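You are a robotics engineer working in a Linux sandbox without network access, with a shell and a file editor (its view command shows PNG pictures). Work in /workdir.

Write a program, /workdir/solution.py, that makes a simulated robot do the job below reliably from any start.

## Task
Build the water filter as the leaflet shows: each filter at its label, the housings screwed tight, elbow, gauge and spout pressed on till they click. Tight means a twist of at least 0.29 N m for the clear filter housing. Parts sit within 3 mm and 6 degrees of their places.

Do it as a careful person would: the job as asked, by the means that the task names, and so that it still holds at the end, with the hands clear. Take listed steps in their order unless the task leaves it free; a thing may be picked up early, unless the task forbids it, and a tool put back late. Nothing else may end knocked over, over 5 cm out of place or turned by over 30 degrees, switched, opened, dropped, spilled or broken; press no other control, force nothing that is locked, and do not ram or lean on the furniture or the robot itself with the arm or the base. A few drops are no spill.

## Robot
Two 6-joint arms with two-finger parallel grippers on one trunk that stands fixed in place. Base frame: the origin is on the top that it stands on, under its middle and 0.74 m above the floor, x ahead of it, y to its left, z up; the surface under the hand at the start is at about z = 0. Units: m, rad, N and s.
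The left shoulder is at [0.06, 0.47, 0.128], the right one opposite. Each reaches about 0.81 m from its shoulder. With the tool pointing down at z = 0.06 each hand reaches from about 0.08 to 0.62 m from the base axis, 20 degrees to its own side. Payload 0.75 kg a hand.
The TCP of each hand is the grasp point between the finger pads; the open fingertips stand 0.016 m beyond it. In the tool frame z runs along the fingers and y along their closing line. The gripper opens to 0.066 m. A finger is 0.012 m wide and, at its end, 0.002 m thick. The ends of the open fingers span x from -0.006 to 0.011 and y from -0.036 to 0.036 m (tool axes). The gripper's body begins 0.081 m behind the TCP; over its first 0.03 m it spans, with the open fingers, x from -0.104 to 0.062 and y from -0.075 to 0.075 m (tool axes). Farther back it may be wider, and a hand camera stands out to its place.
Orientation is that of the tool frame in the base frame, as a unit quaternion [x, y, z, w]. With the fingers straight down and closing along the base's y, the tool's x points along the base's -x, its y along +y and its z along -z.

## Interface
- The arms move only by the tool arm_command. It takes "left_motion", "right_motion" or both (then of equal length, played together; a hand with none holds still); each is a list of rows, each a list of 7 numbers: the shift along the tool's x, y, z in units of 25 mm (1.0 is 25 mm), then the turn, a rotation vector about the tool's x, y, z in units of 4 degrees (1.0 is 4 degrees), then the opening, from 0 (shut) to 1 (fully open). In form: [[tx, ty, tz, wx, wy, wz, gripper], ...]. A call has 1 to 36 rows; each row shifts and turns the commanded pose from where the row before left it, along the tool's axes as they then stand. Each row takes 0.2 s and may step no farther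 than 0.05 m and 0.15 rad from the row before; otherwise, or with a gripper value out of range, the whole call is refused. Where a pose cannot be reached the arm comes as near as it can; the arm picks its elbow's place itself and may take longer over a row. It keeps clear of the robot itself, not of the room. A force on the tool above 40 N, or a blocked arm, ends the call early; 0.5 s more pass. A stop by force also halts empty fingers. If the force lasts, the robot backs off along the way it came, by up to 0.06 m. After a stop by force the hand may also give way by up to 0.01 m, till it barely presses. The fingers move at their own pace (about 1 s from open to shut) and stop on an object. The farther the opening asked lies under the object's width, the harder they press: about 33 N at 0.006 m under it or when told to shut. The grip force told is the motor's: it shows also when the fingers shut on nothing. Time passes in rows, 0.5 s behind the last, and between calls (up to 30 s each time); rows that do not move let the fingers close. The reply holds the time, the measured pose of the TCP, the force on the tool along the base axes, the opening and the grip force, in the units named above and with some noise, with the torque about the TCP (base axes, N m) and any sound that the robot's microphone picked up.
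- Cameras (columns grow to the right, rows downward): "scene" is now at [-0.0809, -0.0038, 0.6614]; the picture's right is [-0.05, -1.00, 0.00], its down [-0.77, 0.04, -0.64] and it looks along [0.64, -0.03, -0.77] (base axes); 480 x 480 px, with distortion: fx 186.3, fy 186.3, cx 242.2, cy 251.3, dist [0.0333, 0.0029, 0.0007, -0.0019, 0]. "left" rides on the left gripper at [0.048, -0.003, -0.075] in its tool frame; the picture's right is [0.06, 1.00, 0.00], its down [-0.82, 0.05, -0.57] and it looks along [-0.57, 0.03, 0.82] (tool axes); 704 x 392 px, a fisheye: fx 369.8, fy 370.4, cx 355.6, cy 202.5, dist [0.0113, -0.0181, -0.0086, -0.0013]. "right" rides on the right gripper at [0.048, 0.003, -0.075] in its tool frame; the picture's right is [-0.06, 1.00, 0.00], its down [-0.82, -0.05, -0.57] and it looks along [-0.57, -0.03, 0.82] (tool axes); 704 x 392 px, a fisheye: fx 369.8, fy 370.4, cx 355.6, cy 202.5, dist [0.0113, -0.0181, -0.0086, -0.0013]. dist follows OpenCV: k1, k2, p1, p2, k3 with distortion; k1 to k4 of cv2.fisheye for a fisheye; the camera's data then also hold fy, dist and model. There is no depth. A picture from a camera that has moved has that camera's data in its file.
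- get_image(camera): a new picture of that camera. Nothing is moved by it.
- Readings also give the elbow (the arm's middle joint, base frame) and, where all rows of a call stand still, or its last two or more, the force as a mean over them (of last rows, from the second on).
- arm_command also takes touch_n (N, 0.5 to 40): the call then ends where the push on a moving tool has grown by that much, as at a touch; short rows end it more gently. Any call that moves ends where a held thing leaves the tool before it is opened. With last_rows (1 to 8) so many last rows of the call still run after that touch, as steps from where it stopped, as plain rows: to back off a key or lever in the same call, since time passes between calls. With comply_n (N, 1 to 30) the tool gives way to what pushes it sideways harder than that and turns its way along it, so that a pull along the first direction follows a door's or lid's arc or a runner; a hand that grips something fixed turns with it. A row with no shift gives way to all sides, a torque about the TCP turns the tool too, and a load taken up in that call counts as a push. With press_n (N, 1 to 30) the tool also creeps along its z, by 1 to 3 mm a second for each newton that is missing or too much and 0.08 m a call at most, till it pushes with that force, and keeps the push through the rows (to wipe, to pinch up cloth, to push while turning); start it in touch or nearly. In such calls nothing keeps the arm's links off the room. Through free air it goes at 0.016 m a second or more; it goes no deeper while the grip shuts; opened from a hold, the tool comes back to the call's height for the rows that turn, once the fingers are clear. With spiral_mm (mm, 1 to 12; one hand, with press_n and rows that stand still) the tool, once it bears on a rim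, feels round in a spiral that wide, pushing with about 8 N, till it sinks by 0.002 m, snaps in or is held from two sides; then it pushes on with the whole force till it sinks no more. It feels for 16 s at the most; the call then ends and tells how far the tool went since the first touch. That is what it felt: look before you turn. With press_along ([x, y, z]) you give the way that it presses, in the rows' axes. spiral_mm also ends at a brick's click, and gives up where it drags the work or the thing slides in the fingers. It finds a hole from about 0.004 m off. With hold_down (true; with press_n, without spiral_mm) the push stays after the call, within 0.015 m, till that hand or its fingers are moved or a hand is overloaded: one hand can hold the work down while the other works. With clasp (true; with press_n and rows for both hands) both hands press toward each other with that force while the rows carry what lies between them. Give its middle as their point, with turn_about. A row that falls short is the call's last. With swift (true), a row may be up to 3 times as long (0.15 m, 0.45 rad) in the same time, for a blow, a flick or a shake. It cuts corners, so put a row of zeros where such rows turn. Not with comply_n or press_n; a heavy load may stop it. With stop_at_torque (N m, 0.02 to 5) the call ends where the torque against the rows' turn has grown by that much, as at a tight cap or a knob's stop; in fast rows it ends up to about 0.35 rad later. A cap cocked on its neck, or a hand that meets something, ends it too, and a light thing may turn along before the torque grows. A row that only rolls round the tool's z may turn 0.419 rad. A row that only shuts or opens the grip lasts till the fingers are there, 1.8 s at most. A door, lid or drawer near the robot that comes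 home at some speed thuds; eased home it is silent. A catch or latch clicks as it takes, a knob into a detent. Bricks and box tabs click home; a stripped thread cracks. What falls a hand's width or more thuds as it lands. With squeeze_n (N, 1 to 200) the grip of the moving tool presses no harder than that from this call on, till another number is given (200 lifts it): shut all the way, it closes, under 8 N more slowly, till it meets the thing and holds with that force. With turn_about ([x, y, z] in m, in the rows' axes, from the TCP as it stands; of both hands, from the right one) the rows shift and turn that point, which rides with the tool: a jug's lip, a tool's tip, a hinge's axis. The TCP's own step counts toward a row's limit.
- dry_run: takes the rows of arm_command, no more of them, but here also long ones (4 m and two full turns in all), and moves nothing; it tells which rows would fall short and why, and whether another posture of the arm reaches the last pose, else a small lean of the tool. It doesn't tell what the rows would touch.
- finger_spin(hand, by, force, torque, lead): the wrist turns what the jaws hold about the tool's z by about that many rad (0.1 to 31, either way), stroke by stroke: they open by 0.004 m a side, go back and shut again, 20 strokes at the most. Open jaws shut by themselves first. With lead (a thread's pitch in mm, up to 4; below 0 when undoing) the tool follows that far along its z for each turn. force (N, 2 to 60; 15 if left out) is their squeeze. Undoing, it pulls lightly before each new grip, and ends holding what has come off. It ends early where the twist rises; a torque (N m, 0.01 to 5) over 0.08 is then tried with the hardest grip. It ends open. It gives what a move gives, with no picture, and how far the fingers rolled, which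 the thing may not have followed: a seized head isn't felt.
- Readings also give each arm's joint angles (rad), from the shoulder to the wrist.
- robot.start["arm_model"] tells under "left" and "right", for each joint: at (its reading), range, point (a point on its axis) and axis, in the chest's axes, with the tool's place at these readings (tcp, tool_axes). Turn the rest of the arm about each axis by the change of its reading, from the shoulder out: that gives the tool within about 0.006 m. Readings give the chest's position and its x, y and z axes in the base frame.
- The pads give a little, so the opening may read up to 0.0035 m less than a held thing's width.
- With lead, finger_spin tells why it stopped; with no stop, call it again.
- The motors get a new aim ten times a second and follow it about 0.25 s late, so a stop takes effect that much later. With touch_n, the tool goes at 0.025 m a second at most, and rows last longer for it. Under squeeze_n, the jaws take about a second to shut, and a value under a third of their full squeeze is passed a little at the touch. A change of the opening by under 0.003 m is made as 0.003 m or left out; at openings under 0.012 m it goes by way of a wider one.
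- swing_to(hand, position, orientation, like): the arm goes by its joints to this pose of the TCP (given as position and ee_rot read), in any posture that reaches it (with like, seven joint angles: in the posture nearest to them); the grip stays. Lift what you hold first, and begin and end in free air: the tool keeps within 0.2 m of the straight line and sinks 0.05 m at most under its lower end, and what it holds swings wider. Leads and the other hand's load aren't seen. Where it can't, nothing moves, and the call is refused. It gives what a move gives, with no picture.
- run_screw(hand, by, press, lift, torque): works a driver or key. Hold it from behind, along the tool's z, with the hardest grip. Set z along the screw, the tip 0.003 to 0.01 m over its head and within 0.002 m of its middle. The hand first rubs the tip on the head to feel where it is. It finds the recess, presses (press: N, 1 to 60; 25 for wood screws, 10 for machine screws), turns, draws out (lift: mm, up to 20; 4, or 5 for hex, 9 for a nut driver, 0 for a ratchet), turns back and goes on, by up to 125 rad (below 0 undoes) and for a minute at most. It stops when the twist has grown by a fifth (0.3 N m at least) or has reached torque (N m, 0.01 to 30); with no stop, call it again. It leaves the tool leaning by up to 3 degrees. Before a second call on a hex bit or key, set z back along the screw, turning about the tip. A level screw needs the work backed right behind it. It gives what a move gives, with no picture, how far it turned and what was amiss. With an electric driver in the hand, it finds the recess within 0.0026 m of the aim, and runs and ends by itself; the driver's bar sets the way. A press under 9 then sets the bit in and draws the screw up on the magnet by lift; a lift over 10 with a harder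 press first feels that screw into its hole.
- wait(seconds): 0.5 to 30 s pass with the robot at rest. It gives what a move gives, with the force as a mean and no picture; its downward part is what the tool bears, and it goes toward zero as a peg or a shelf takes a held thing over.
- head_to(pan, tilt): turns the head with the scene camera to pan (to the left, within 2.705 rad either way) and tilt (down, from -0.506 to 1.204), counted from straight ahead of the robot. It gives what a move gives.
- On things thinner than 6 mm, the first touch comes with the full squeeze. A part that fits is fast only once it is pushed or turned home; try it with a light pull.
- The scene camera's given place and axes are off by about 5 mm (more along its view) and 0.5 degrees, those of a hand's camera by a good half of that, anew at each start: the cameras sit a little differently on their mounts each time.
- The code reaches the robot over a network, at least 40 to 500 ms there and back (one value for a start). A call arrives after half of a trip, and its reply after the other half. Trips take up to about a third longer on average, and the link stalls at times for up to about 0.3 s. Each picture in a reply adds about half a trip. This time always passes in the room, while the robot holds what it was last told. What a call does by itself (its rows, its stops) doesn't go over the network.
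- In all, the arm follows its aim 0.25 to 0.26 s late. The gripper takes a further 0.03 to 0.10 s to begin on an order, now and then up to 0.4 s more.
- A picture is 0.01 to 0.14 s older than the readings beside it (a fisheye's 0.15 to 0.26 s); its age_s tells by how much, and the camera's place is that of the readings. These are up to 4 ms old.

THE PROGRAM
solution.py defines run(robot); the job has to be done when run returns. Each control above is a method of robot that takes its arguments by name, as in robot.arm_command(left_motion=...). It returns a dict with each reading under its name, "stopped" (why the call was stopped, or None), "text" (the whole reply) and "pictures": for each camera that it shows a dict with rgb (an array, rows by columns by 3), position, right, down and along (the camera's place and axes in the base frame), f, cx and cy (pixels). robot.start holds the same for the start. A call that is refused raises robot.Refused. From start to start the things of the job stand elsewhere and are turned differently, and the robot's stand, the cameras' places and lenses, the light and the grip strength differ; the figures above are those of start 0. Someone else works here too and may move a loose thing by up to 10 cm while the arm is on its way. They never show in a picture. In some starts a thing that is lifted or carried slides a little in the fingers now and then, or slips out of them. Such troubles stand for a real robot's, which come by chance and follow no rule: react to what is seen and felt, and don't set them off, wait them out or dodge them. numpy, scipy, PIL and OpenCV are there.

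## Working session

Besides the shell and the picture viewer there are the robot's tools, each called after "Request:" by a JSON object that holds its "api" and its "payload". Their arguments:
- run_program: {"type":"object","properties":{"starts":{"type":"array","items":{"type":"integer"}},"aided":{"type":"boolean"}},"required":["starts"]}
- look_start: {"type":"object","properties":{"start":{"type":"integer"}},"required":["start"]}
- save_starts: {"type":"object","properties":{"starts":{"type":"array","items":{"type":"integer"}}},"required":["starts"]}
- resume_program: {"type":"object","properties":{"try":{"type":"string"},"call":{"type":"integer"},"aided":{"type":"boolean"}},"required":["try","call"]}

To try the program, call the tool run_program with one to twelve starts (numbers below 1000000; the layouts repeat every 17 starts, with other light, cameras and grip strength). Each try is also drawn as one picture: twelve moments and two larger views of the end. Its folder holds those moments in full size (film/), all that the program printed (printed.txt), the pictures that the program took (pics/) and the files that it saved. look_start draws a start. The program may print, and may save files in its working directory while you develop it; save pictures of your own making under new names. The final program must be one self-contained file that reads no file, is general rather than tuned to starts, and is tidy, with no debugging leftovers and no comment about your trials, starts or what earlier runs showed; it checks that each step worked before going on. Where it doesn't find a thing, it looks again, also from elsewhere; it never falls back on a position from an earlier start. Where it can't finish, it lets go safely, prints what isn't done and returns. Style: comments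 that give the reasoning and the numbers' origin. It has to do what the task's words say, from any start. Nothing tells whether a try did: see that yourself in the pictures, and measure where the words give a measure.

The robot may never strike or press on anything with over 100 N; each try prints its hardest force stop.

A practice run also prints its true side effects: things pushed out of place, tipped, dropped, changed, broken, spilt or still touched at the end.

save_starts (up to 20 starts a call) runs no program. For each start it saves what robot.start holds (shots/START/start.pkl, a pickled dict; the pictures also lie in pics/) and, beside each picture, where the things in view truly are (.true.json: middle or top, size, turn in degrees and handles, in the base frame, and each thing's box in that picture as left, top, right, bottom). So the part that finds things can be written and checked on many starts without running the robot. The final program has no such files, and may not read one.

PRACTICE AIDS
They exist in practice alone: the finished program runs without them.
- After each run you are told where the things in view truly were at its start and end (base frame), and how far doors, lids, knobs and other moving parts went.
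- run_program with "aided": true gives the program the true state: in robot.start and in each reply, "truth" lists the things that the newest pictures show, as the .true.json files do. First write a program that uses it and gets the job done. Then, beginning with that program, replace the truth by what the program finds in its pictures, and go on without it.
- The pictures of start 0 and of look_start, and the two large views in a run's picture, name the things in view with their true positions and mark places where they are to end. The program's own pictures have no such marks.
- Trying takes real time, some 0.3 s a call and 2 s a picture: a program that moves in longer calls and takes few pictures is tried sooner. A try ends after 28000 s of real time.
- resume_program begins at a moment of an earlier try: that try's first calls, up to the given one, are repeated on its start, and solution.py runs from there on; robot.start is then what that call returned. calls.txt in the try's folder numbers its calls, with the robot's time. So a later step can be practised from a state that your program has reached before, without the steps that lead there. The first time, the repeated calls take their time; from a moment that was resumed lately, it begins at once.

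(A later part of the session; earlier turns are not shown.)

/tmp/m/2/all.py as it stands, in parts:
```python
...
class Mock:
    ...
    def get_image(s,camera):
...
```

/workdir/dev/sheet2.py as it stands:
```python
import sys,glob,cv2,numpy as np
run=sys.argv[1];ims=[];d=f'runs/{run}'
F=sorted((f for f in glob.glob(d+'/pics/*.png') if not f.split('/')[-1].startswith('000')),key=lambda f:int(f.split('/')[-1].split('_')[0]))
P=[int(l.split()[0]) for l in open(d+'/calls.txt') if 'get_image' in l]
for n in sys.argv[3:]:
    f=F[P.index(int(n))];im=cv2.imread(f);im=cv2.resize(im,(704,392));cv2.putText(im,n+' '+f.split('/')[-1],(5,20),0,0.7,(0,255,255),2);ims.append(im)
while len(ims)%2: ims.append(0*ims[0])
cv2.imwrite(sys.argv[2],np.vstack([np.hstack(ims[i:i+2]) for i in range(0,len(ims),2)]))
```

View /tmp/a.png

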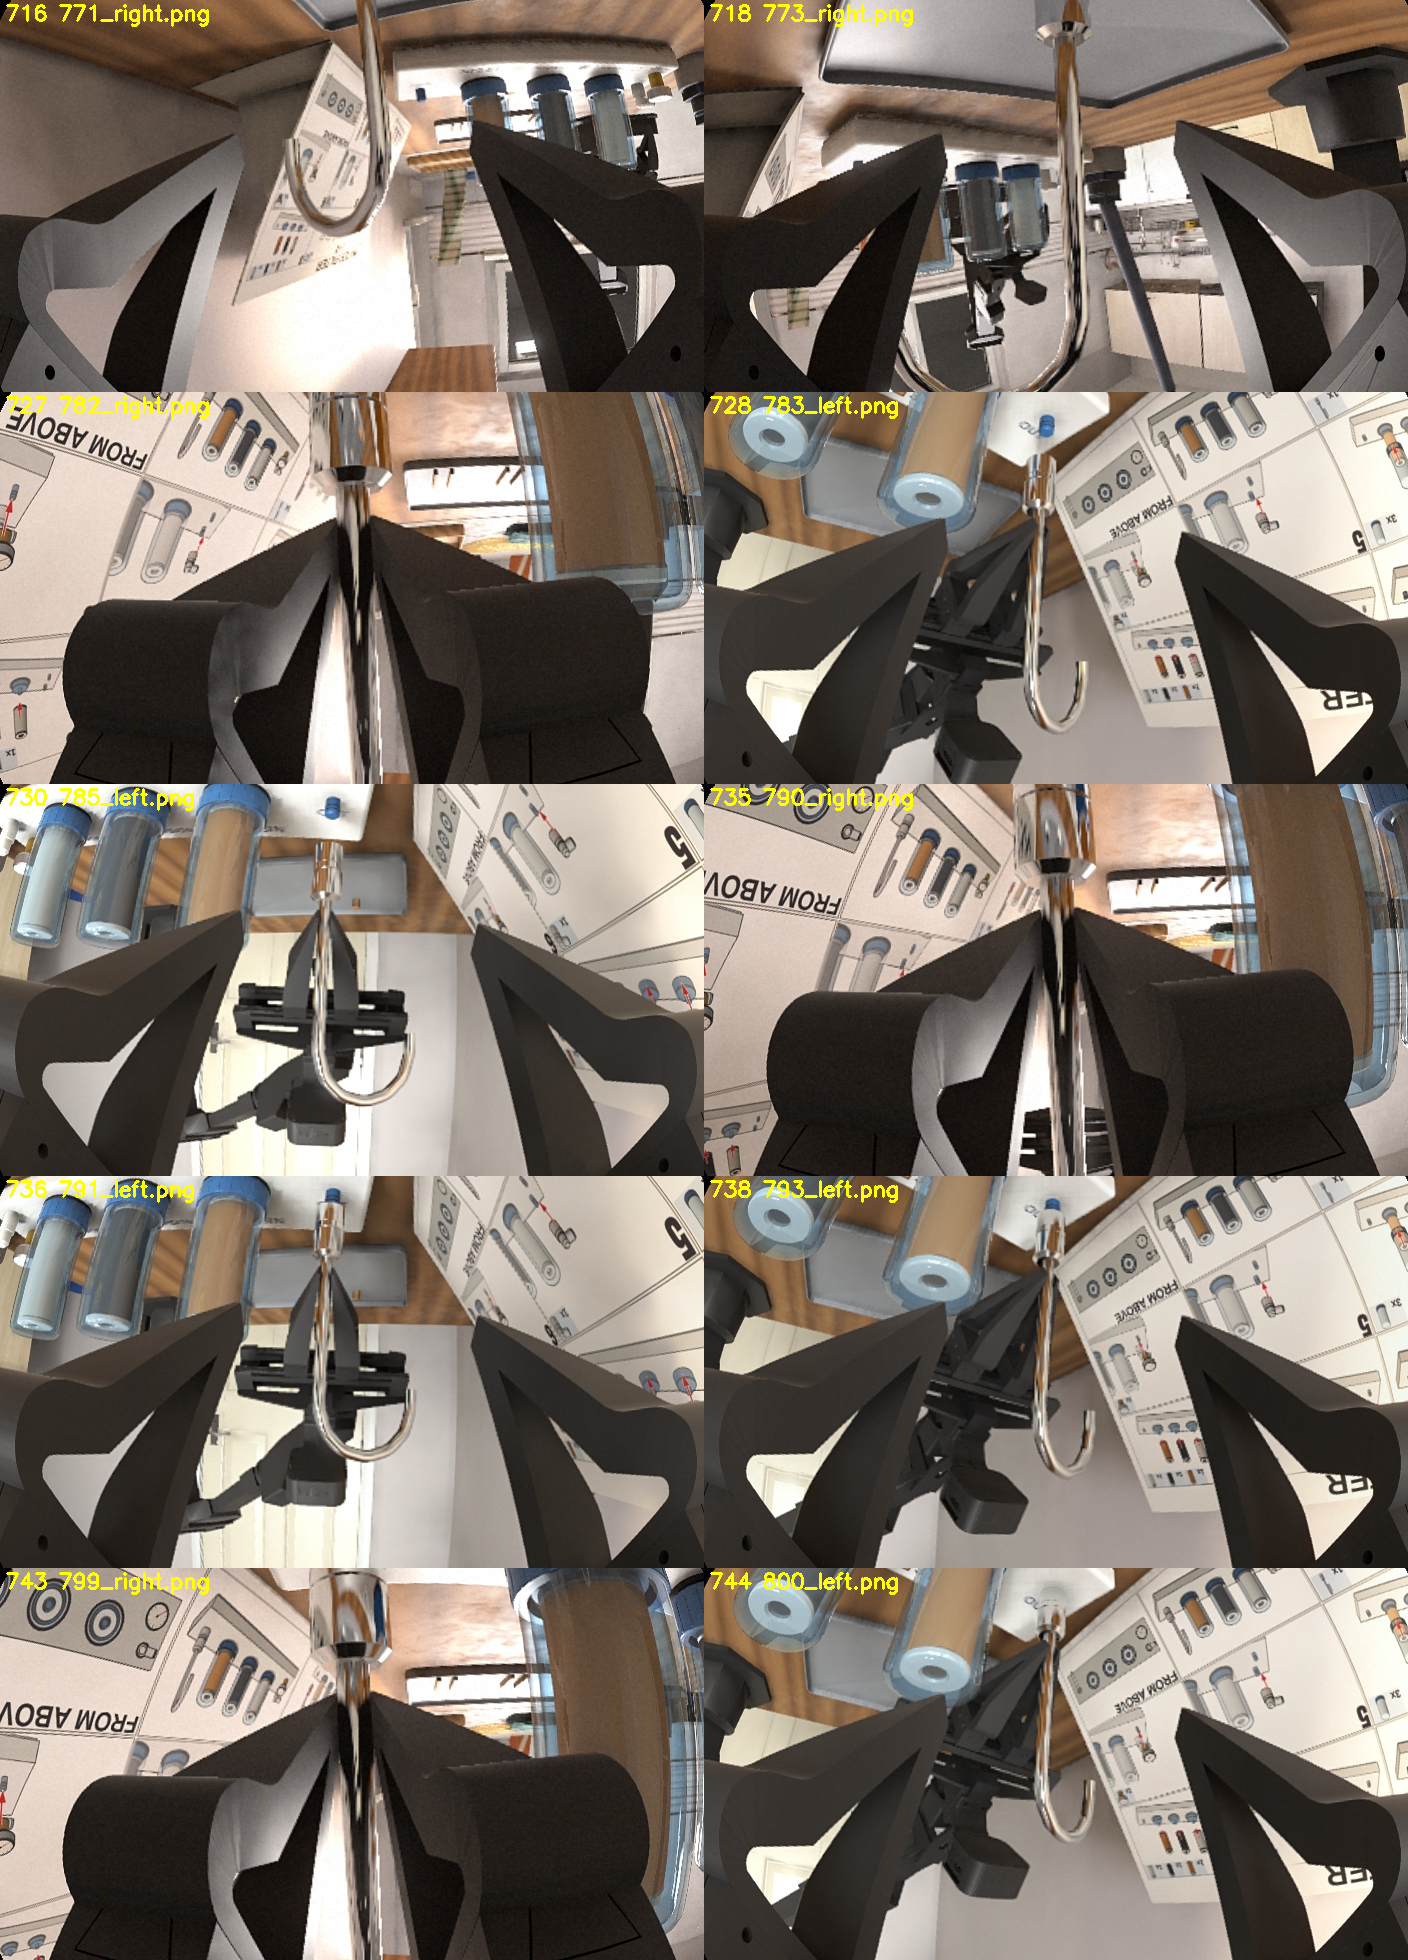

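```bash
cd /workdir; sed -n '700,718p' runs/037_start121/calls.txt | cut -c1-160 | paste - - - ; python3 dev/sheet2.py 037_start121 /tmp/a.png 700 701 708 709; cp runs/037_start121/film/10_1050s.png /tmp/b.png; grep -n "    def go\b\|    def go(" solution.py; sed -n '1985,2072p' solution.py
```

```text
700 1032.4 s get_image	701 1032.7 s get_image	702 1034.2 s arm_command
703 1035.5 s arm_command	704 1036.4 s arm_command	705 1037.5 s arm_command
706 1039.4 s arm_command	707 1040.5 s arm_command	708 1040.8 s get_image
709 1041.0 s get_image	710 1049.7 s arm_command	711 1054.5 s arm_command
712 1056.2 s arm_command	713 1058.3 s arm_command	714 1066.6 s arm_command
715 1067.5 s arm_command	716 1067.7 s get_image	717 1071.5 s arm_command
718 1071.7 s get_image		
1085:    def go(self, arm, goal, rest=2):
        if fitting in self.mounted:
            arm, grip, stroke = self.plan_turn(fitting, -self.askew(fitting))
            self.grasp(arm, fitting, grip, stroke)
            if self.link.clicked and abs(self.askew(fitting)) > 4.5 * DEG:
                arm.line(shift(z=1.4 * LIFT) @ arm.tool, 4 * MM)
                if self.link.clicked:
                    raise Trouble(f"the {fitting.name} doesn't come off")
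                self.mounted.discard(fitting)
        if fitting not in self.mounted:
            arm, stroke = self.deliver(fitting, [NIPPLE + 4], PLATE + 2), 0
        for _ in range(4):
            if self.link.clicked:
                break
            if abs(stroke) > 1.5 * DEG:
                arm.follow(arm.arc(fitting.place, stroke)[1:], 2)
            self.examine(fitting, arm, IN_HAND)
            self.straighten(arm)
            stroke = -self.askew(fitting)
            if not 1.5 * DEG < abs(stroke) < 10 * DEG:
                break
        return arm

    def recover(self):
        """After a trouble: keep what is carried, let go of the rest, and find what is astray."""
        for arm in self.arms:
            thing = arm.held
            loose = thing and thing not in self.mounted
            if loose and thing.kind.fills(arm.reading("finger_gap"), arm.grip):
                self.astray.discard(thing)
                arm.line(shift(z=LIFT) @ arm.tool, 7 * MM)
            elif thing or arm.gap < OPEN:
                if loose:
                    self.astray.add(thing)
                arm.jaws(min(arm.reading("finger_gap") + 10 * MM, OPEN))
                self.release(arm)
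        while self.astray:
            self.find_again(self.astray.pop())

    def steps(self):
        yield "find base, trays and leaflet", self.overview, ()
        yield "calibrate the arms", self.calibrate, ()
        yield "find the parts", self.survey, ()
        for name, step, things in (("ring", self.seat_ring, self.rings),
                                   ("filter", self.seat_filter, self.filters),
                                   ("housing", self.screw_on, self.housings)):
            for number, (thing, spot) in enumerate(zip(things, SOCKETS), 1):
                yield f"{name} {number}", step, (thing, spot)
        for fitting, spot in zip(self.fittings, NIPPLES):
            yield fitting.name, self.press_on, (fitting, spot)

    def attempt(self, name, step, arguments):
        self.link.clicked = False
        for arm in self.arms:
            arm.shunned = []
        for _ in range(TRIES):
            try:
                self.recover()
                step(*arguments)
                return True
            except (Trouble, ValueError, cv2.error) as trouble:     # a fit on an empty view breaks down
                print(f"{name}: {trouble}")
                for arm in self.arms:
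                    arm.shunned.append(arm.goal)
        return False

    def withdraw(self):
        """Put back what is still held, and take the hands clear."""
        for arm in sorted(self.arms, key=lambda arm: not arm.held):
            try:
                if arm.held and arm.held not in self.mounted:
                    self.set_down(arm, arm.held.stood)
                elif arm.gap < OPEN:
                    self.release(arm)
                self.park(arm)
            except Trouble as trouble:
                print(f"withdrawing: {trouble}")


def run(robot):
    job = Job(robot)
    steps = job.steps()
    for step in steps:
        if not job.attempt(*step):
            print("Not done:", ", ".join(name for name, _, _ in (step, *steps)))
            break
    else:
        print("The water filter is built.")
    job.withdraw()
```

View /tmp/a.png

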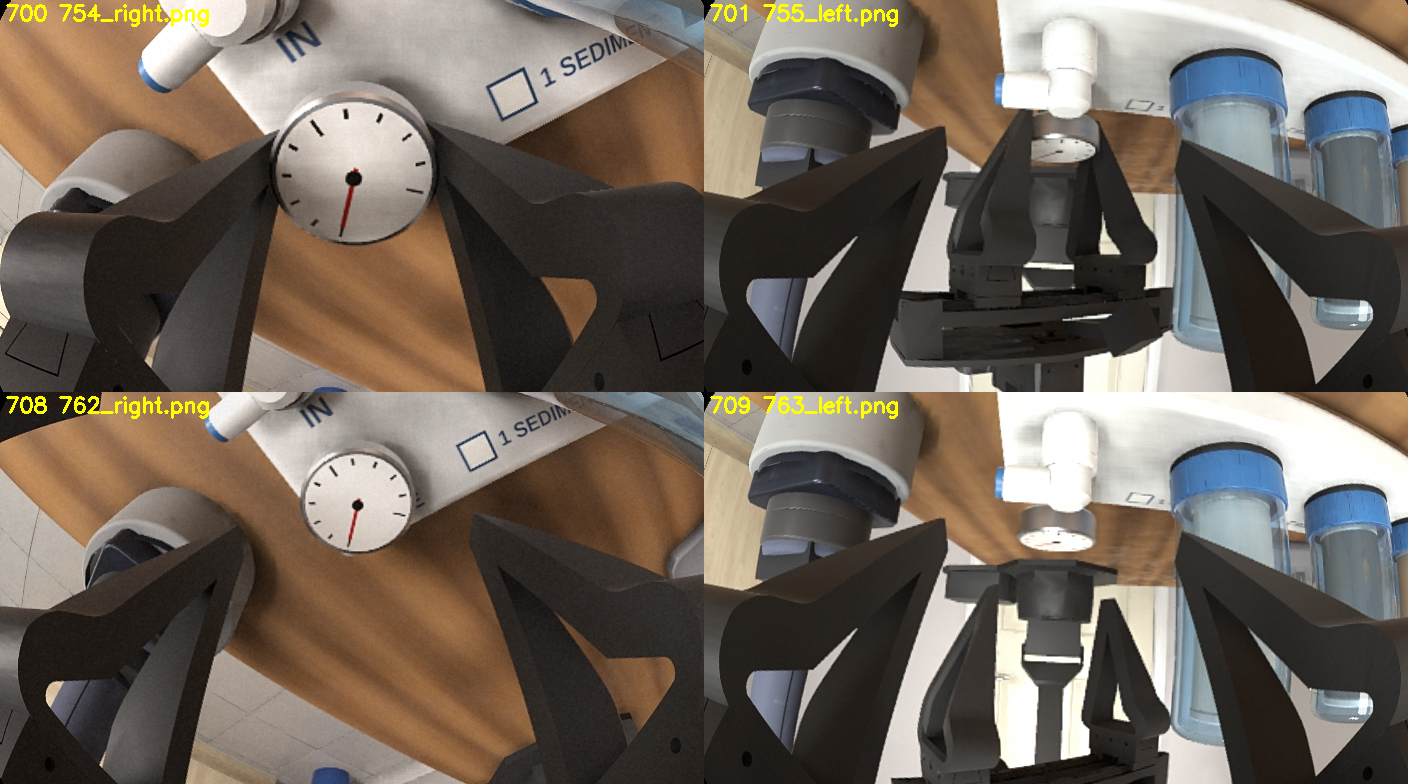

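View /tmp/b.png

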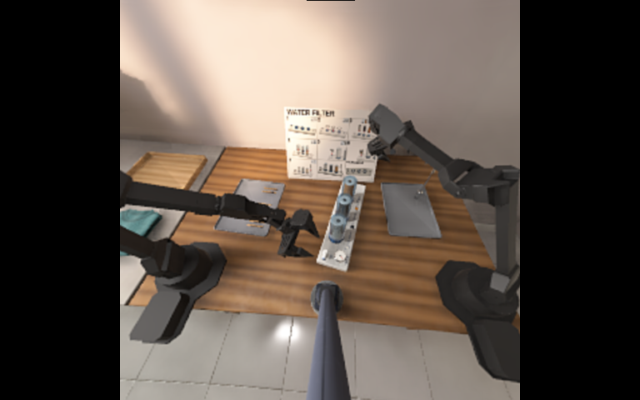

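```bash
cd /workdir; grep -n -i "wall\|leaflet" solution.py | cut -c1-170; sed -n '975,1165p' solution.py
```

```text
1:"""Builds the water filter as its leaflet shows: rings, filters, housings, elbow, gauge, spout.
132:def wall(radius, low, high, contrast, count=4):
277:        wall(radius, PLATE + 6, top - 3, BLUE, 3)]))
291:# On its socket a ring may stick tilted (degrees), its low side off the wall and off the plate (mm).
301:    [rim(19.3, 100, 1, LIGHT, 32, 2), rim(7, 98, 0, DARK, 16), wall(19, 8, 92, ANY, 10),
307:COLLAR = np.vstack([rim(28.7, 19, 1, BLUE, 32), wall(28.7, 3, 16, BLUE)])
309:    [COLLAR, rim(28.7, 0, -1, BLUE, 40), wall(27.2, 35, 112, ANY, 8), rim(27.2, 122, 1, ANY, 24, 6)],
316:    [rim(6.1, 36, 1, LIGHT, 12), rim(8.3, 33.5, 1, LIGHT, 12), wall(8.3, 22, 31, LIGHT, 4),
317:     rim(11.1, 19.2, 1, LIGHT, 16, 1), wall(11.1, 2, 17, ANY, 7), rim(11.1, 0, -1, ANY, 20)],
318:    [put(ELBOW_ARM, np.vstack([wall(7, 11, 22, LIGHT, 6), rim(7, 23.5, 1, LIGHT, 16), rim(3, 27.5, 0, DARK, 10),
332:     wall(11, 3, 18, ANY), rim(11, 0, -1, ANY, 12)],
344:    [wall(11, 3, 38, ANY, 12), rim(11, 0.7, -1, ANY, 16), rim(11, 20.6, -1, DARK, 16),
346:     wall(4.5, 48, 146, ANY, 20)],
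356:    walls = [box((-half_x, half_x), (y - 2, y + 2), (0, height)) for y in (2 - half_y, half_y - 2)]
357:    walls += [box((x - 2, x + 2), (-half_y, half_y), (0, height)) for x in (2 - half_x, half_x - 2)]
358:    walls += [box((x - 3, x + 3), (-81, -15), (0, RAILS)) for x in rails]
359:    return Kind([], [border(oblong(0, 0, half_x, half_y, height / 2), 0, BLUE, 20)], walls)
365:# The leaflet leans back on an easel; its origin is under the middle of the easel.
366:LEAFLET = Kind(
981:# The table, the wall behind it, the scene camera's pole with its foot, and the robot's body behind that.
1171:        self.base, self.leaflet = Thing("base", BASE), Thing("leaflet", LEAFLET)
1177:        self.things = [self.base, self.leaflet, *self.trays, *self.rings, *self.filters,
1215:        """Base, trays and leaflet, to about a centimetre, from the scene camera."""
1223:        for thing, x, y in zip([*self.trays, self.leaflet], (0.35, 0.35, 0.6), (0.35, -0.35, 0)):
1263:        for thing in (*self.trays, self.leaflet):      # the scene camera misplaced these alike
1421:        """The colour of its wall, where that faces a camera."""
1861:    """The leaflet's steps. Each goes on from how things stand, so it can be tried again."""
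1906:        else:                                          # push it down the socket's wall
2024:        yield "find base, trays and leaflet", self.overview, ()
        return float(self.reading("finger_gap"))


# ------------------------------------------------------------------ ways through the room
# Choices are made by cost: about 1 for a mild drawback, infinite for the impossible.

# The table, the wall behind it, the scene camera's pole with its foot, and the robot's body behind that.
FURNITURE = [box((-200, 750), (-900, 900), (-100, 0)), box((745, 900), (-900, 900), (0, 900)),
             post(62, 0, 35), post(38, 0, 700), box((-250, -10), (-70, 70), (0, 700))]
TALLEST = 200                                          # mm: the spout in its tray
CEILING, RUNG = 0.43, 0.012                            # how high a hand may climb, and in what steps
SWERVES = shift(*np.vstack([np.zeros(3)] + [AROUND[::3, :3, 0] * way * MM for way in (8, 16)]).T)
# Bulges of a way across, in waist, shoulder and elbow: they lead round the pole and the other arm.
DETOURS = sorted(lattice((0, -0.25, 0.25, -0.5, 0.5), (0, -0.3), (0, 0.4), [0], [0], [0]), key=norm)
SLIDE = 24 * MM                                        # how far a load may slide down in the fingers
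AIM = 22 * DEG                                         # from the tool's z, just over the fingertips


class Room:
    """What is known to stand where, and how the arms get about between it."""

    def __init__(self, robot):
        self.link = Link(robot)
        self.arms = [Arm(self.link, side) for side in ("left", "right")]
        self.things = []
        self.unseen = [box((185, 750), (-600, 600), (0, TALLEST))]    # taken as full till looked at

    def other(self, arm):
        return self.arms[arm is self.arms[0]]

    def holder(self, thing):
        return next((arm for arm in self.arms if arm.held is thing), None)

    def solids(self, *without):
        held = [arm.held for arm in self.arms]
        return FURNITURE + self.unseen + [
            solid for thing in self.things if thing not in (*without, *held) for solid in thing.solids()]

    def effort(self, arm, q):
        """The cost of postures: a long way there, a twisted or straight wrist, a straight elbow,
        or having given trouble before."""
        cost = (0.2 * np.abs(q - arm.q).max(-1) + 0.4 * np.abs(q[..., 3])
                + 3 * np.maximum(0.6 - q[..., 4], 0) + 8 * np.maximum(0.6 + arm.crook - q[..., 2], 0)
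                + sum(2 * (np.abs(q - bad).max(-1) < 0.4) for bad in arm.shunned))
        unfolded = norm((arm.bones(q)[2] - arm.shoulder)[..., :2]) > 0.15
        return np.where(unfolded, cost, np.inf)

    def crowd(self, cost, arm, postures, solids, gap=None, least=4 * MM, ample=15 * MM):
        """Add to each cost what the tightest of its postures costs."""
        room = np.where(np.isfinite(cost), ample, 0)
        for q in postures:
            room[np.isnan(q[..., 0])] = 0
            left = room > least
            if left.any():
                room[left] = np.minimum(room[left], arm.clearance(q[left], solids, gap, load=False))
        return np.where(room > least, cost + 3 * ((ample - room) / (ample - least)) ** 2, np.inf)

    @staticmethod
    def climb(arm, q, solids, gap):
        """Postures from q upward as far as is free, and the room at each. Where something is
        overhead, or the end of the reach draws the hand toward something, it swerves."""
        path, room, tool = [q], [arm.clearance(q, solids, gap)], arm.tool_at(q)
        enough = min(room[0], 12 * MM) - 0.5 * MM
        for height in np.arange(tool[2, 3] + RUNG, CEILING, RUNG):
            tool[:3, 3] = *arm.tool_at(path[-1])[:2, 3], height
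            choices = np.clip(arm.joints_near(SWERVES @ tool), path[-1] - 0.2, path[-1] + 0.2)
            free = arm.clearance(choices[:1], solids, gap)
            if free[0] < enough:
                free = np.minimum(arm.clearance(choices, solids, gap), enough + 3 * MM)
            if free.max() < min(3 * MM, room[0] - MM):     # going up or down is that exact
                break
            path.append(choices[free.argmax()])
            room.append(free.max())
        return np.array(path), np.array(room)

    def route(self, arm, goal):
        """Rows of joint angles: up, across as low as is clear, and down; or None."""
        solids, gap = self.solids() + self.other(arm).burdened(), None if arm.held else OPEN
        (up, up_room), (down, down_room) = (self.climb(arm, q, solids, gap) for q in (arm.q, goal))
        heights = [arm.tool_at(leg)[:, 2, 3] for leg in (up, down)]
        levels = [*np.arange(min(heights[0][0], heights[1][0]), CEILING, 3 * RUNG), CEILING]
        for detour, slide in itertools.product(DETOURS, (SLIDE, 0) if arm.held else (0,)):
            for level in levels[::-4][::-1] if detour.any() else levels:
                i, j = (np.abs(leg - level).argmin() for leg in heights)
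                count = int((np.abs(up[i] - down[j]) + 2 * np.abs(detour)) @ [40, 30, 25, 12, 12, 6]) + 2
                across = np.linspace(up[i], down[j], count)
                across = np.clip(across + np.outer(np.sin(np.linspace(0, np.pi, count)), detour), *arm.ends.T)
                room = arm.clearance(across, solids, gap)
                if slide:
                    load = apply(shift(z=-slide) @ arm.tool_at(across) @ arm.hold, arm.held.kind.skin)
                    room = np.minimum(room, distance(load, solids).min(1) + 12 * MM)
                # 15 mm are wanted, and nearer the ends what can be gained from the room there.
                gain = (2 * np.arange(count) - 1) * MM
                if (room >= np.minimum(np.minimum(room[0] + gain, room[-1] + gain[::-1]), 15 * MM)).all():
                    return self.pace(arm, np.vstack([up[:i], across, down[:j][::-1]]),
                                     np.r_[up_room[:i], room, down_room[:j][::-1]])
        return None

    @staticmethod
    def pace(arm, path, room):
        """Cut a path into rows: within a row's limits, and the shorter the less room there is."""
        tools = arm.tool_at(path)
        steps = np.array([to_vector(step) for step in inverse(tools[:-1]) @ tools[1:]])
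        speed = np.clip(np.minimum(room[:-1], room[1:]) / 0.03, 0.35, 1)
        rows = np.max([norm(steps[:, :3]) / 0.038 / speed, norm(steps[:, 3:]) / 0.125,
                       np.abs(np.diff(path, axis=0)).max(1) / 0.16], 0)
        rows = np.r_[0, np.cumsum(rows + 1e-9)]
        ticks = np.linspace(0, rows[-1], int(rows[-1]) + 2)[1:]
        return np.transpose([np.interp(ticks, rows, joint) for joint in path.T])

    def go(self, arm, goal, rest=2):
        """Move to a posture; the rest at the end outlasts the age of the next picture."""
        path, arm.goal = self.route(arm, goal), goal
        if path is None:
            self.park(self.other(arm))
            path = self.route(arm, goal)
        self.travel(arm, path, rest)

    @staticmethod
    def travel(arm, path, rest):
        if path is None:
            raise Trouble(f"no clear way for the {arm.side} arm")
        arm.follow(path, rest)
        if norm((arm.tool - arm.tool_at(path[-1]))[:3, 3]) > 0.02:
            raise Trouble(f"the {arm.side} arm fell short")

    def park(self, arm):
        """Straight ahead of its shoulder and over everything, out of the scene camera's way."""
        goal = arm.joints_near(pinch((300, arm.shoulder[1] / MM, 280), 0, 0))
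        if np.abs(goal - arm.q).max() > 0.1:
            self.travel(arm, self.route(arm, goal), 0)

    def make_room(self, arm, postures):
        if arm.clearance(np.array(postures), self.other(arm).burdened(), OPEN).min() < 20 * MM:
            self.park(self.other(arm))

    def face(self, arm, marks, span, elevation, azimuths=range(360), roll=0, subject=None, coming=(),
             elsewhere=False):
        """Point a hand's camera at some marks, from as near to the given span and directions (degrees)
        as can be, clear of the other arm in its coming postures. Gives whether it could."""
        choices = lattice(range(0, 360, 20), (20, 32, 44, 56, 68, 78), (1, 1.25, 1.6))
        around, down, farther = choices.T
        eyes = (shift(*np.mean(marks, 0)) @ turn("z", around * DEG) @ turn("y", (90 + down) * DEG)
                @ shift(z=-span * farther))
        q = arm.joints_for(eyes @ turn("z", roll * DEG) @ turn("y", AIM) @ shift(*-arm.eye()[:3, 3]))
        cost = self.effort(arm, q) + 5 * (farther - 1) + np.abs(down - elevation) / 15
        cost += np.abs(wrap((around[:, None] - azimuths) * DEG)).min(1) / (25 * DEG)
        if elsewhere:
            cost += 8 * (eyes[:, :3, 2] @ unit(np.mean(marks, 0) - (arm.tool @ arm.eye())[:3, 3])) ** 4
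        cost = self.crowd(cost, arm, [q], self.solids(), OPEN, 16 * MM, 30 * MM)
        other = self.other(arm)
        cost = self.crowd(cost, arm, [q], sum(map(other.burdened, coming), other.burdened()), OPEN, 25 * MM, 39 * MM)
        left = np.argsort(cost)[:80]
        screens = [solid for thing in self.things if thing is not subject for solid in thing.solids()]
        screens += [solid for posture in list(coming) or [other.q] for solid in other.solids(posture)]
        sight = in_sight(np.array(marks), eyes[left, None, :3, 3], screens).mean(1)
        cost[left] += 10 * (1 - sight)
        for best in sorted(left, key=cost.item)[:6]:
            path = self.route(arm, q[best]) if np.isfinite(cost[best]) else None
            if path is not None:
                arm.gap, arm.goal = OPEN, q[best]
                self.travel(arm, path, 2)
                return True
        return False

# ------------------------------------------------------------------ finding things

# How large an arm's errors are likely to be (see Arm), from the robot's description.
LIKELY_ERRORS = np.array([20, 15, 15, 50, 40, 15, 8, 8, 3, 7, 7, 7, 4, 4, 4, 6, 6, 3]) / 1000
# Views of the base that between them move every joint: the point looked at along the base (m),
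# span (m), elevation, azimuth from the shoulder's direction, and the camera's roll (degrees).
CALIBRATION_VIEWS = [(0, 0.30, 68, 0, 0), (0, 0.19, 78, 0, 120), (0.05, 0.18, 32, 50, 0),
                     (0, 0.18, 20, 0, 0), (-0.05, 0.18, 32, -50, 0), (0, 0.17, 78, 0, -120)]
# The base's sockets look alike: one may be taken for its neighbour, and the row for its reverse.
MIX_UPS = (shift(np.array([[0], [-0.09], [0.09]])) @ turn("z", [0, np.pi])).reshape(-1, 4, 4)
GLANCES = [(0.3, 0.9), (-0.3, 0.9), (0, 1.1), (0, 0.7)]    # the head's pan and tilt, for another look
LEFT_OVER = spread(3, 2, 0.4, 0.6)                     # of the arms' errors, after the calibration


def span_of(half, step):
    return np.linspace(-half, half, 2 * int(round(half / step)) + 1)


def by_colour(colours):
    """The indices of the white, the black and the orange one among three colours."""
    logs = np.log(colours)
    orange = np.argmax(logs[:, 0] - logs[:, 2])
    black, white = [k for k in np.argsort(logs.sum(1)) if k != orange]
    return white, black, orange
```

```bash
cd /workdir; cmp solution.py dev/final_v3.py && cat > solution.py <<'EOF'
def run(robot):
    print(robot.start["text"])
    for camera in ("scene", "right", "left"):
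        robot.get_image(camera=camera)
    print(robot.wait(seconds=1)["text"])
    robot.head_to(pan=-0.6, tilt=0.55)
    robot.get_image(camera="scene")
EOF
```

```text
(no output)
```

Request:
{"api": "resume_program", "payload": {"try": "037_start121", "call": 711}}

```text
start 121: the program ran to its end; ended at 1059 s after 6 calls; force stops 1, the hardest at 53 N; side effects: filter spout fitting is still touched; picture: runs/038_start121/film.png
truly, at the start (base frame, m): filter base middle [0.295, -0.054, 0.034], turned -13.0 degrees; sealing ring middle [0.254, 0.307, 0.014], turned -94.0 degrees; white sediment filter middle [0.363, -0.263, 0.054], turned 51.0 degrees; sealing ring middle [0.344, 0.3, 0.014], turned -94.0 degrees; black carbon filter middle [0.475, -0.281, 0.054], turned -89.0 degrees; sealing ring middle [0.433, 0.293, 0.014], turned -94.0 degrees; orange resin filter middle [0.283, -0.265, 0.054], turned 48.0 degrees; clear filter housing middle [0.261, 0.403, 0.065], turned -94.0 degrees; clear filter housing middle [0.351, 0.396, 0.065], turned -94.0 degrees; clear filter housing middle [0.441, 0.389, 0.065], turned -94.0 degrees; inlet elbow middle [0.291, -0.375, 0.022], turned -89.0 degrees; pressure gauge middle [0.356, -0.376, 0.022], turned -89.0 degrees; swan neck spout middle [0.483, -0.379, 0.098], turned 91.0 degrees; grey tray middle [0.385, -0.33, 0.01], turned -89.0 degrees; grey tray middle [0.347, 0.348, 0.007], turned -94.0 degrees; water filter leaflet middle [0.624, 0.016, 0.133], turned -90.0 degrees
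truly, at the end (base frame, m): filter base middle [0.295, -0.054, 0.034], turned -13.0 degrees; sealing ring middle [0.21, -0.022, 0.036], turned 135.0 degrees; white sediment filter middle [0.21, -0.023, 0.102], turned 53.0 degrees; sealing ring middle [0.298, -0.042, 0.036], turned -162.0 degrees; black carbon filter middle [0.297, -0.043, 0.102], turned -101.0 degrees; sealing ring middle [0.386, -0.062, 0.036], turned 133.0 degrees; orange resin filter middle [0.386, -0.062, 0.102], turned -9.0 degrees; clear filter housing middle [0.21, -0.023, 0.099], turned -158.0 degrees; clear filter housing middle [0.298, -0.043, 0.099], turned 157.0 degrees; clear filter housing middle [0.385, -0.062, 0.099], turned 51.0 degrees; inlet elbow middle [0.128, 0.013, 0.052], turned -12.0 degrees; pressure gauge middle [0.125, -0.037, 0.052], turned -13.0 degrees; swan neck spout middle [0.482, -0.367, 0.098], turned 97.0 degrees; grey tray middle [0.385, -0.33, 0.01], turned -89.0 degrees; grey tray middle [0.349, 0.347, 0.007], turned -94.0 degrees; water filter leaflet middle [0.624, 0.016, 0.133], turned -90.0 degrees
time: 1054.5
left_position: [0.1496, 0.0574, 0.114]
left_ee_rot: [0.679, 0.602, -0.334, 0.255]
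left_wrist_force: [0.3, 0.1, -1.1]
left_moment: [-0.04, -0.02, 0.12]
left_finger_gap: 0.0659
left_gripper_force: 0.0
left_joint angles: [1.147, -0.019, 0.0, 2.258, 1.295, 0.478, -1.623]
left_elbow: [0.082, 0.4211, 0.4291]
right_position: [0.5433, -0.354, 0.2075]
right_ee_rot: [0.652, 0.603, -0.328, 0.322]
right_wrist_force: [0.0, -1.9, 3.9]
right_moment: [0.05, 0.1, 0.17]
right_finger_gap: 0.0651
right_gripper_force: 0.0
right_joint angles: [0.517, 0.876, 0.0, 0.532, -0.942, 2.122, 1.805]
right_elbow: [0.2938, -0.337, 0.274]
right joints allow a turn about the tool's z of: [1.222, -4.712]
chest position: [-0.0, 0.0, 0.1281]
chest axes: [[1.0, 0.0, 0.0001], [0.0, 1.0, -0.0001], [-0.0001, 0.0001, 1.0]]
head pan, tilt: [0.072, 0.96]
stops so far: 1, the hardest at 53 N
stopped in row 21 (right hand): the force on the tool passed its limit at 53 N (the readings are from after the stop); the commanded pose is now the measured one
time: 1057.0
left_position: [0.1496, 0.0573, 0.1141]
left_ee_rot: [0.679, 0.602, -0.334, 0.255]
left_wrist_force: [0.6, -0.4, -0.7]
left_mean force: [-0.29, -0.02, -0.5]
left_moment: [-0.02, -0.03, 0.09]
left_finger_gap: 0.0659
left_gripper_force: 0.1
left_joint angles: [1.147, -0.019, 0.0, 2.258, 1.295, 0.478, -1.623]
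left_elbow: [0.082, 0.4211, 0.4291]
right_position: [0.543, -0.3536, 0.2089]
right_ee_rot: [0.654, 0.601, -0.327, 0.322]
right_wrist_force: [-6.3, -3.8, -2.5]
right_mean force: [-7.83, -4.95, -2.0]
right_moment: [-0.02, -0.07, 0.11]
right_finger_gap: 0.0624
right_gripper_force: 0.1
right_joint angles: [0.517, 0.88, 0.0, 0.52, -0.942, 2.128, 1.805]
right_elbow: [0.2938, -0.337, 0.274]
chest position: [-0.0, 0.0, 0.1281]
chest axes: [[1.0, 0.0, 0.0], [0.0, 1.0, 0.0], [0.0, 0.0, 1.0]]
head pan, tilt: [0.072, 0.96]
stops so far: 1, the hardest at 53 N
```

```bash
cd /workdir; cp solution.py dev/probe_stop.py; cp dev/final_v3.py solution.py; ls runs | tail -3; ls runs/038*/pics
```

```text
037_start119
037_start121
038_start121
768_scene.json
768_scene.png
769_right.json
769_right.png
770_left.json
770_left.png
773_scene.json
773_scene.png
```

```bash
cd /workdir; cmp solution.py dev/final_v3.py && cmp solution.py runs/037_start119/solution.py && echo "restored, same as tested"; python3 -c "
import cv2,numpy as np
d='runs/038_start121/pics/'
a=cv2.imread(d+'773_scene.png')[120:360,120:360];a=cv2.resize(a,(600,600),interpolation=cv2.INTER_CUBIC)
b=cv2.imread(d+'769_right.png');b=cv2.copyMakeBorder(b,104,104,0,0,0)
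cv2.imwrite('/tmp/a.png',np.hstack([a,b]))"
```

```text
restored, same as tested
```

View /tmp/a.png

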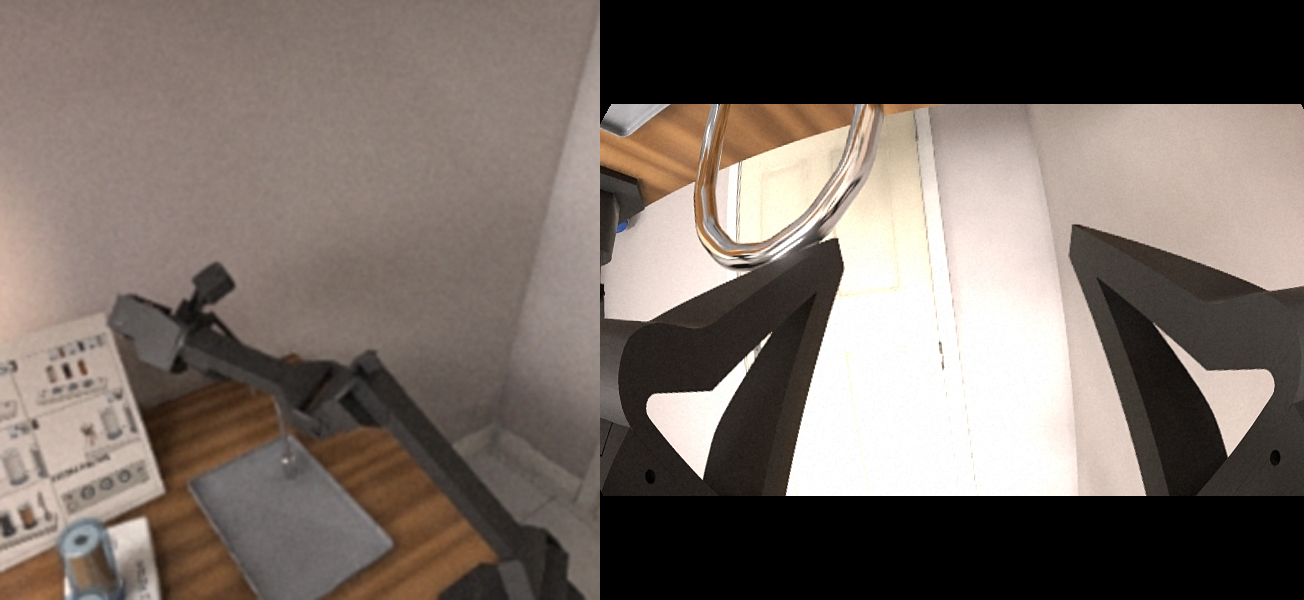

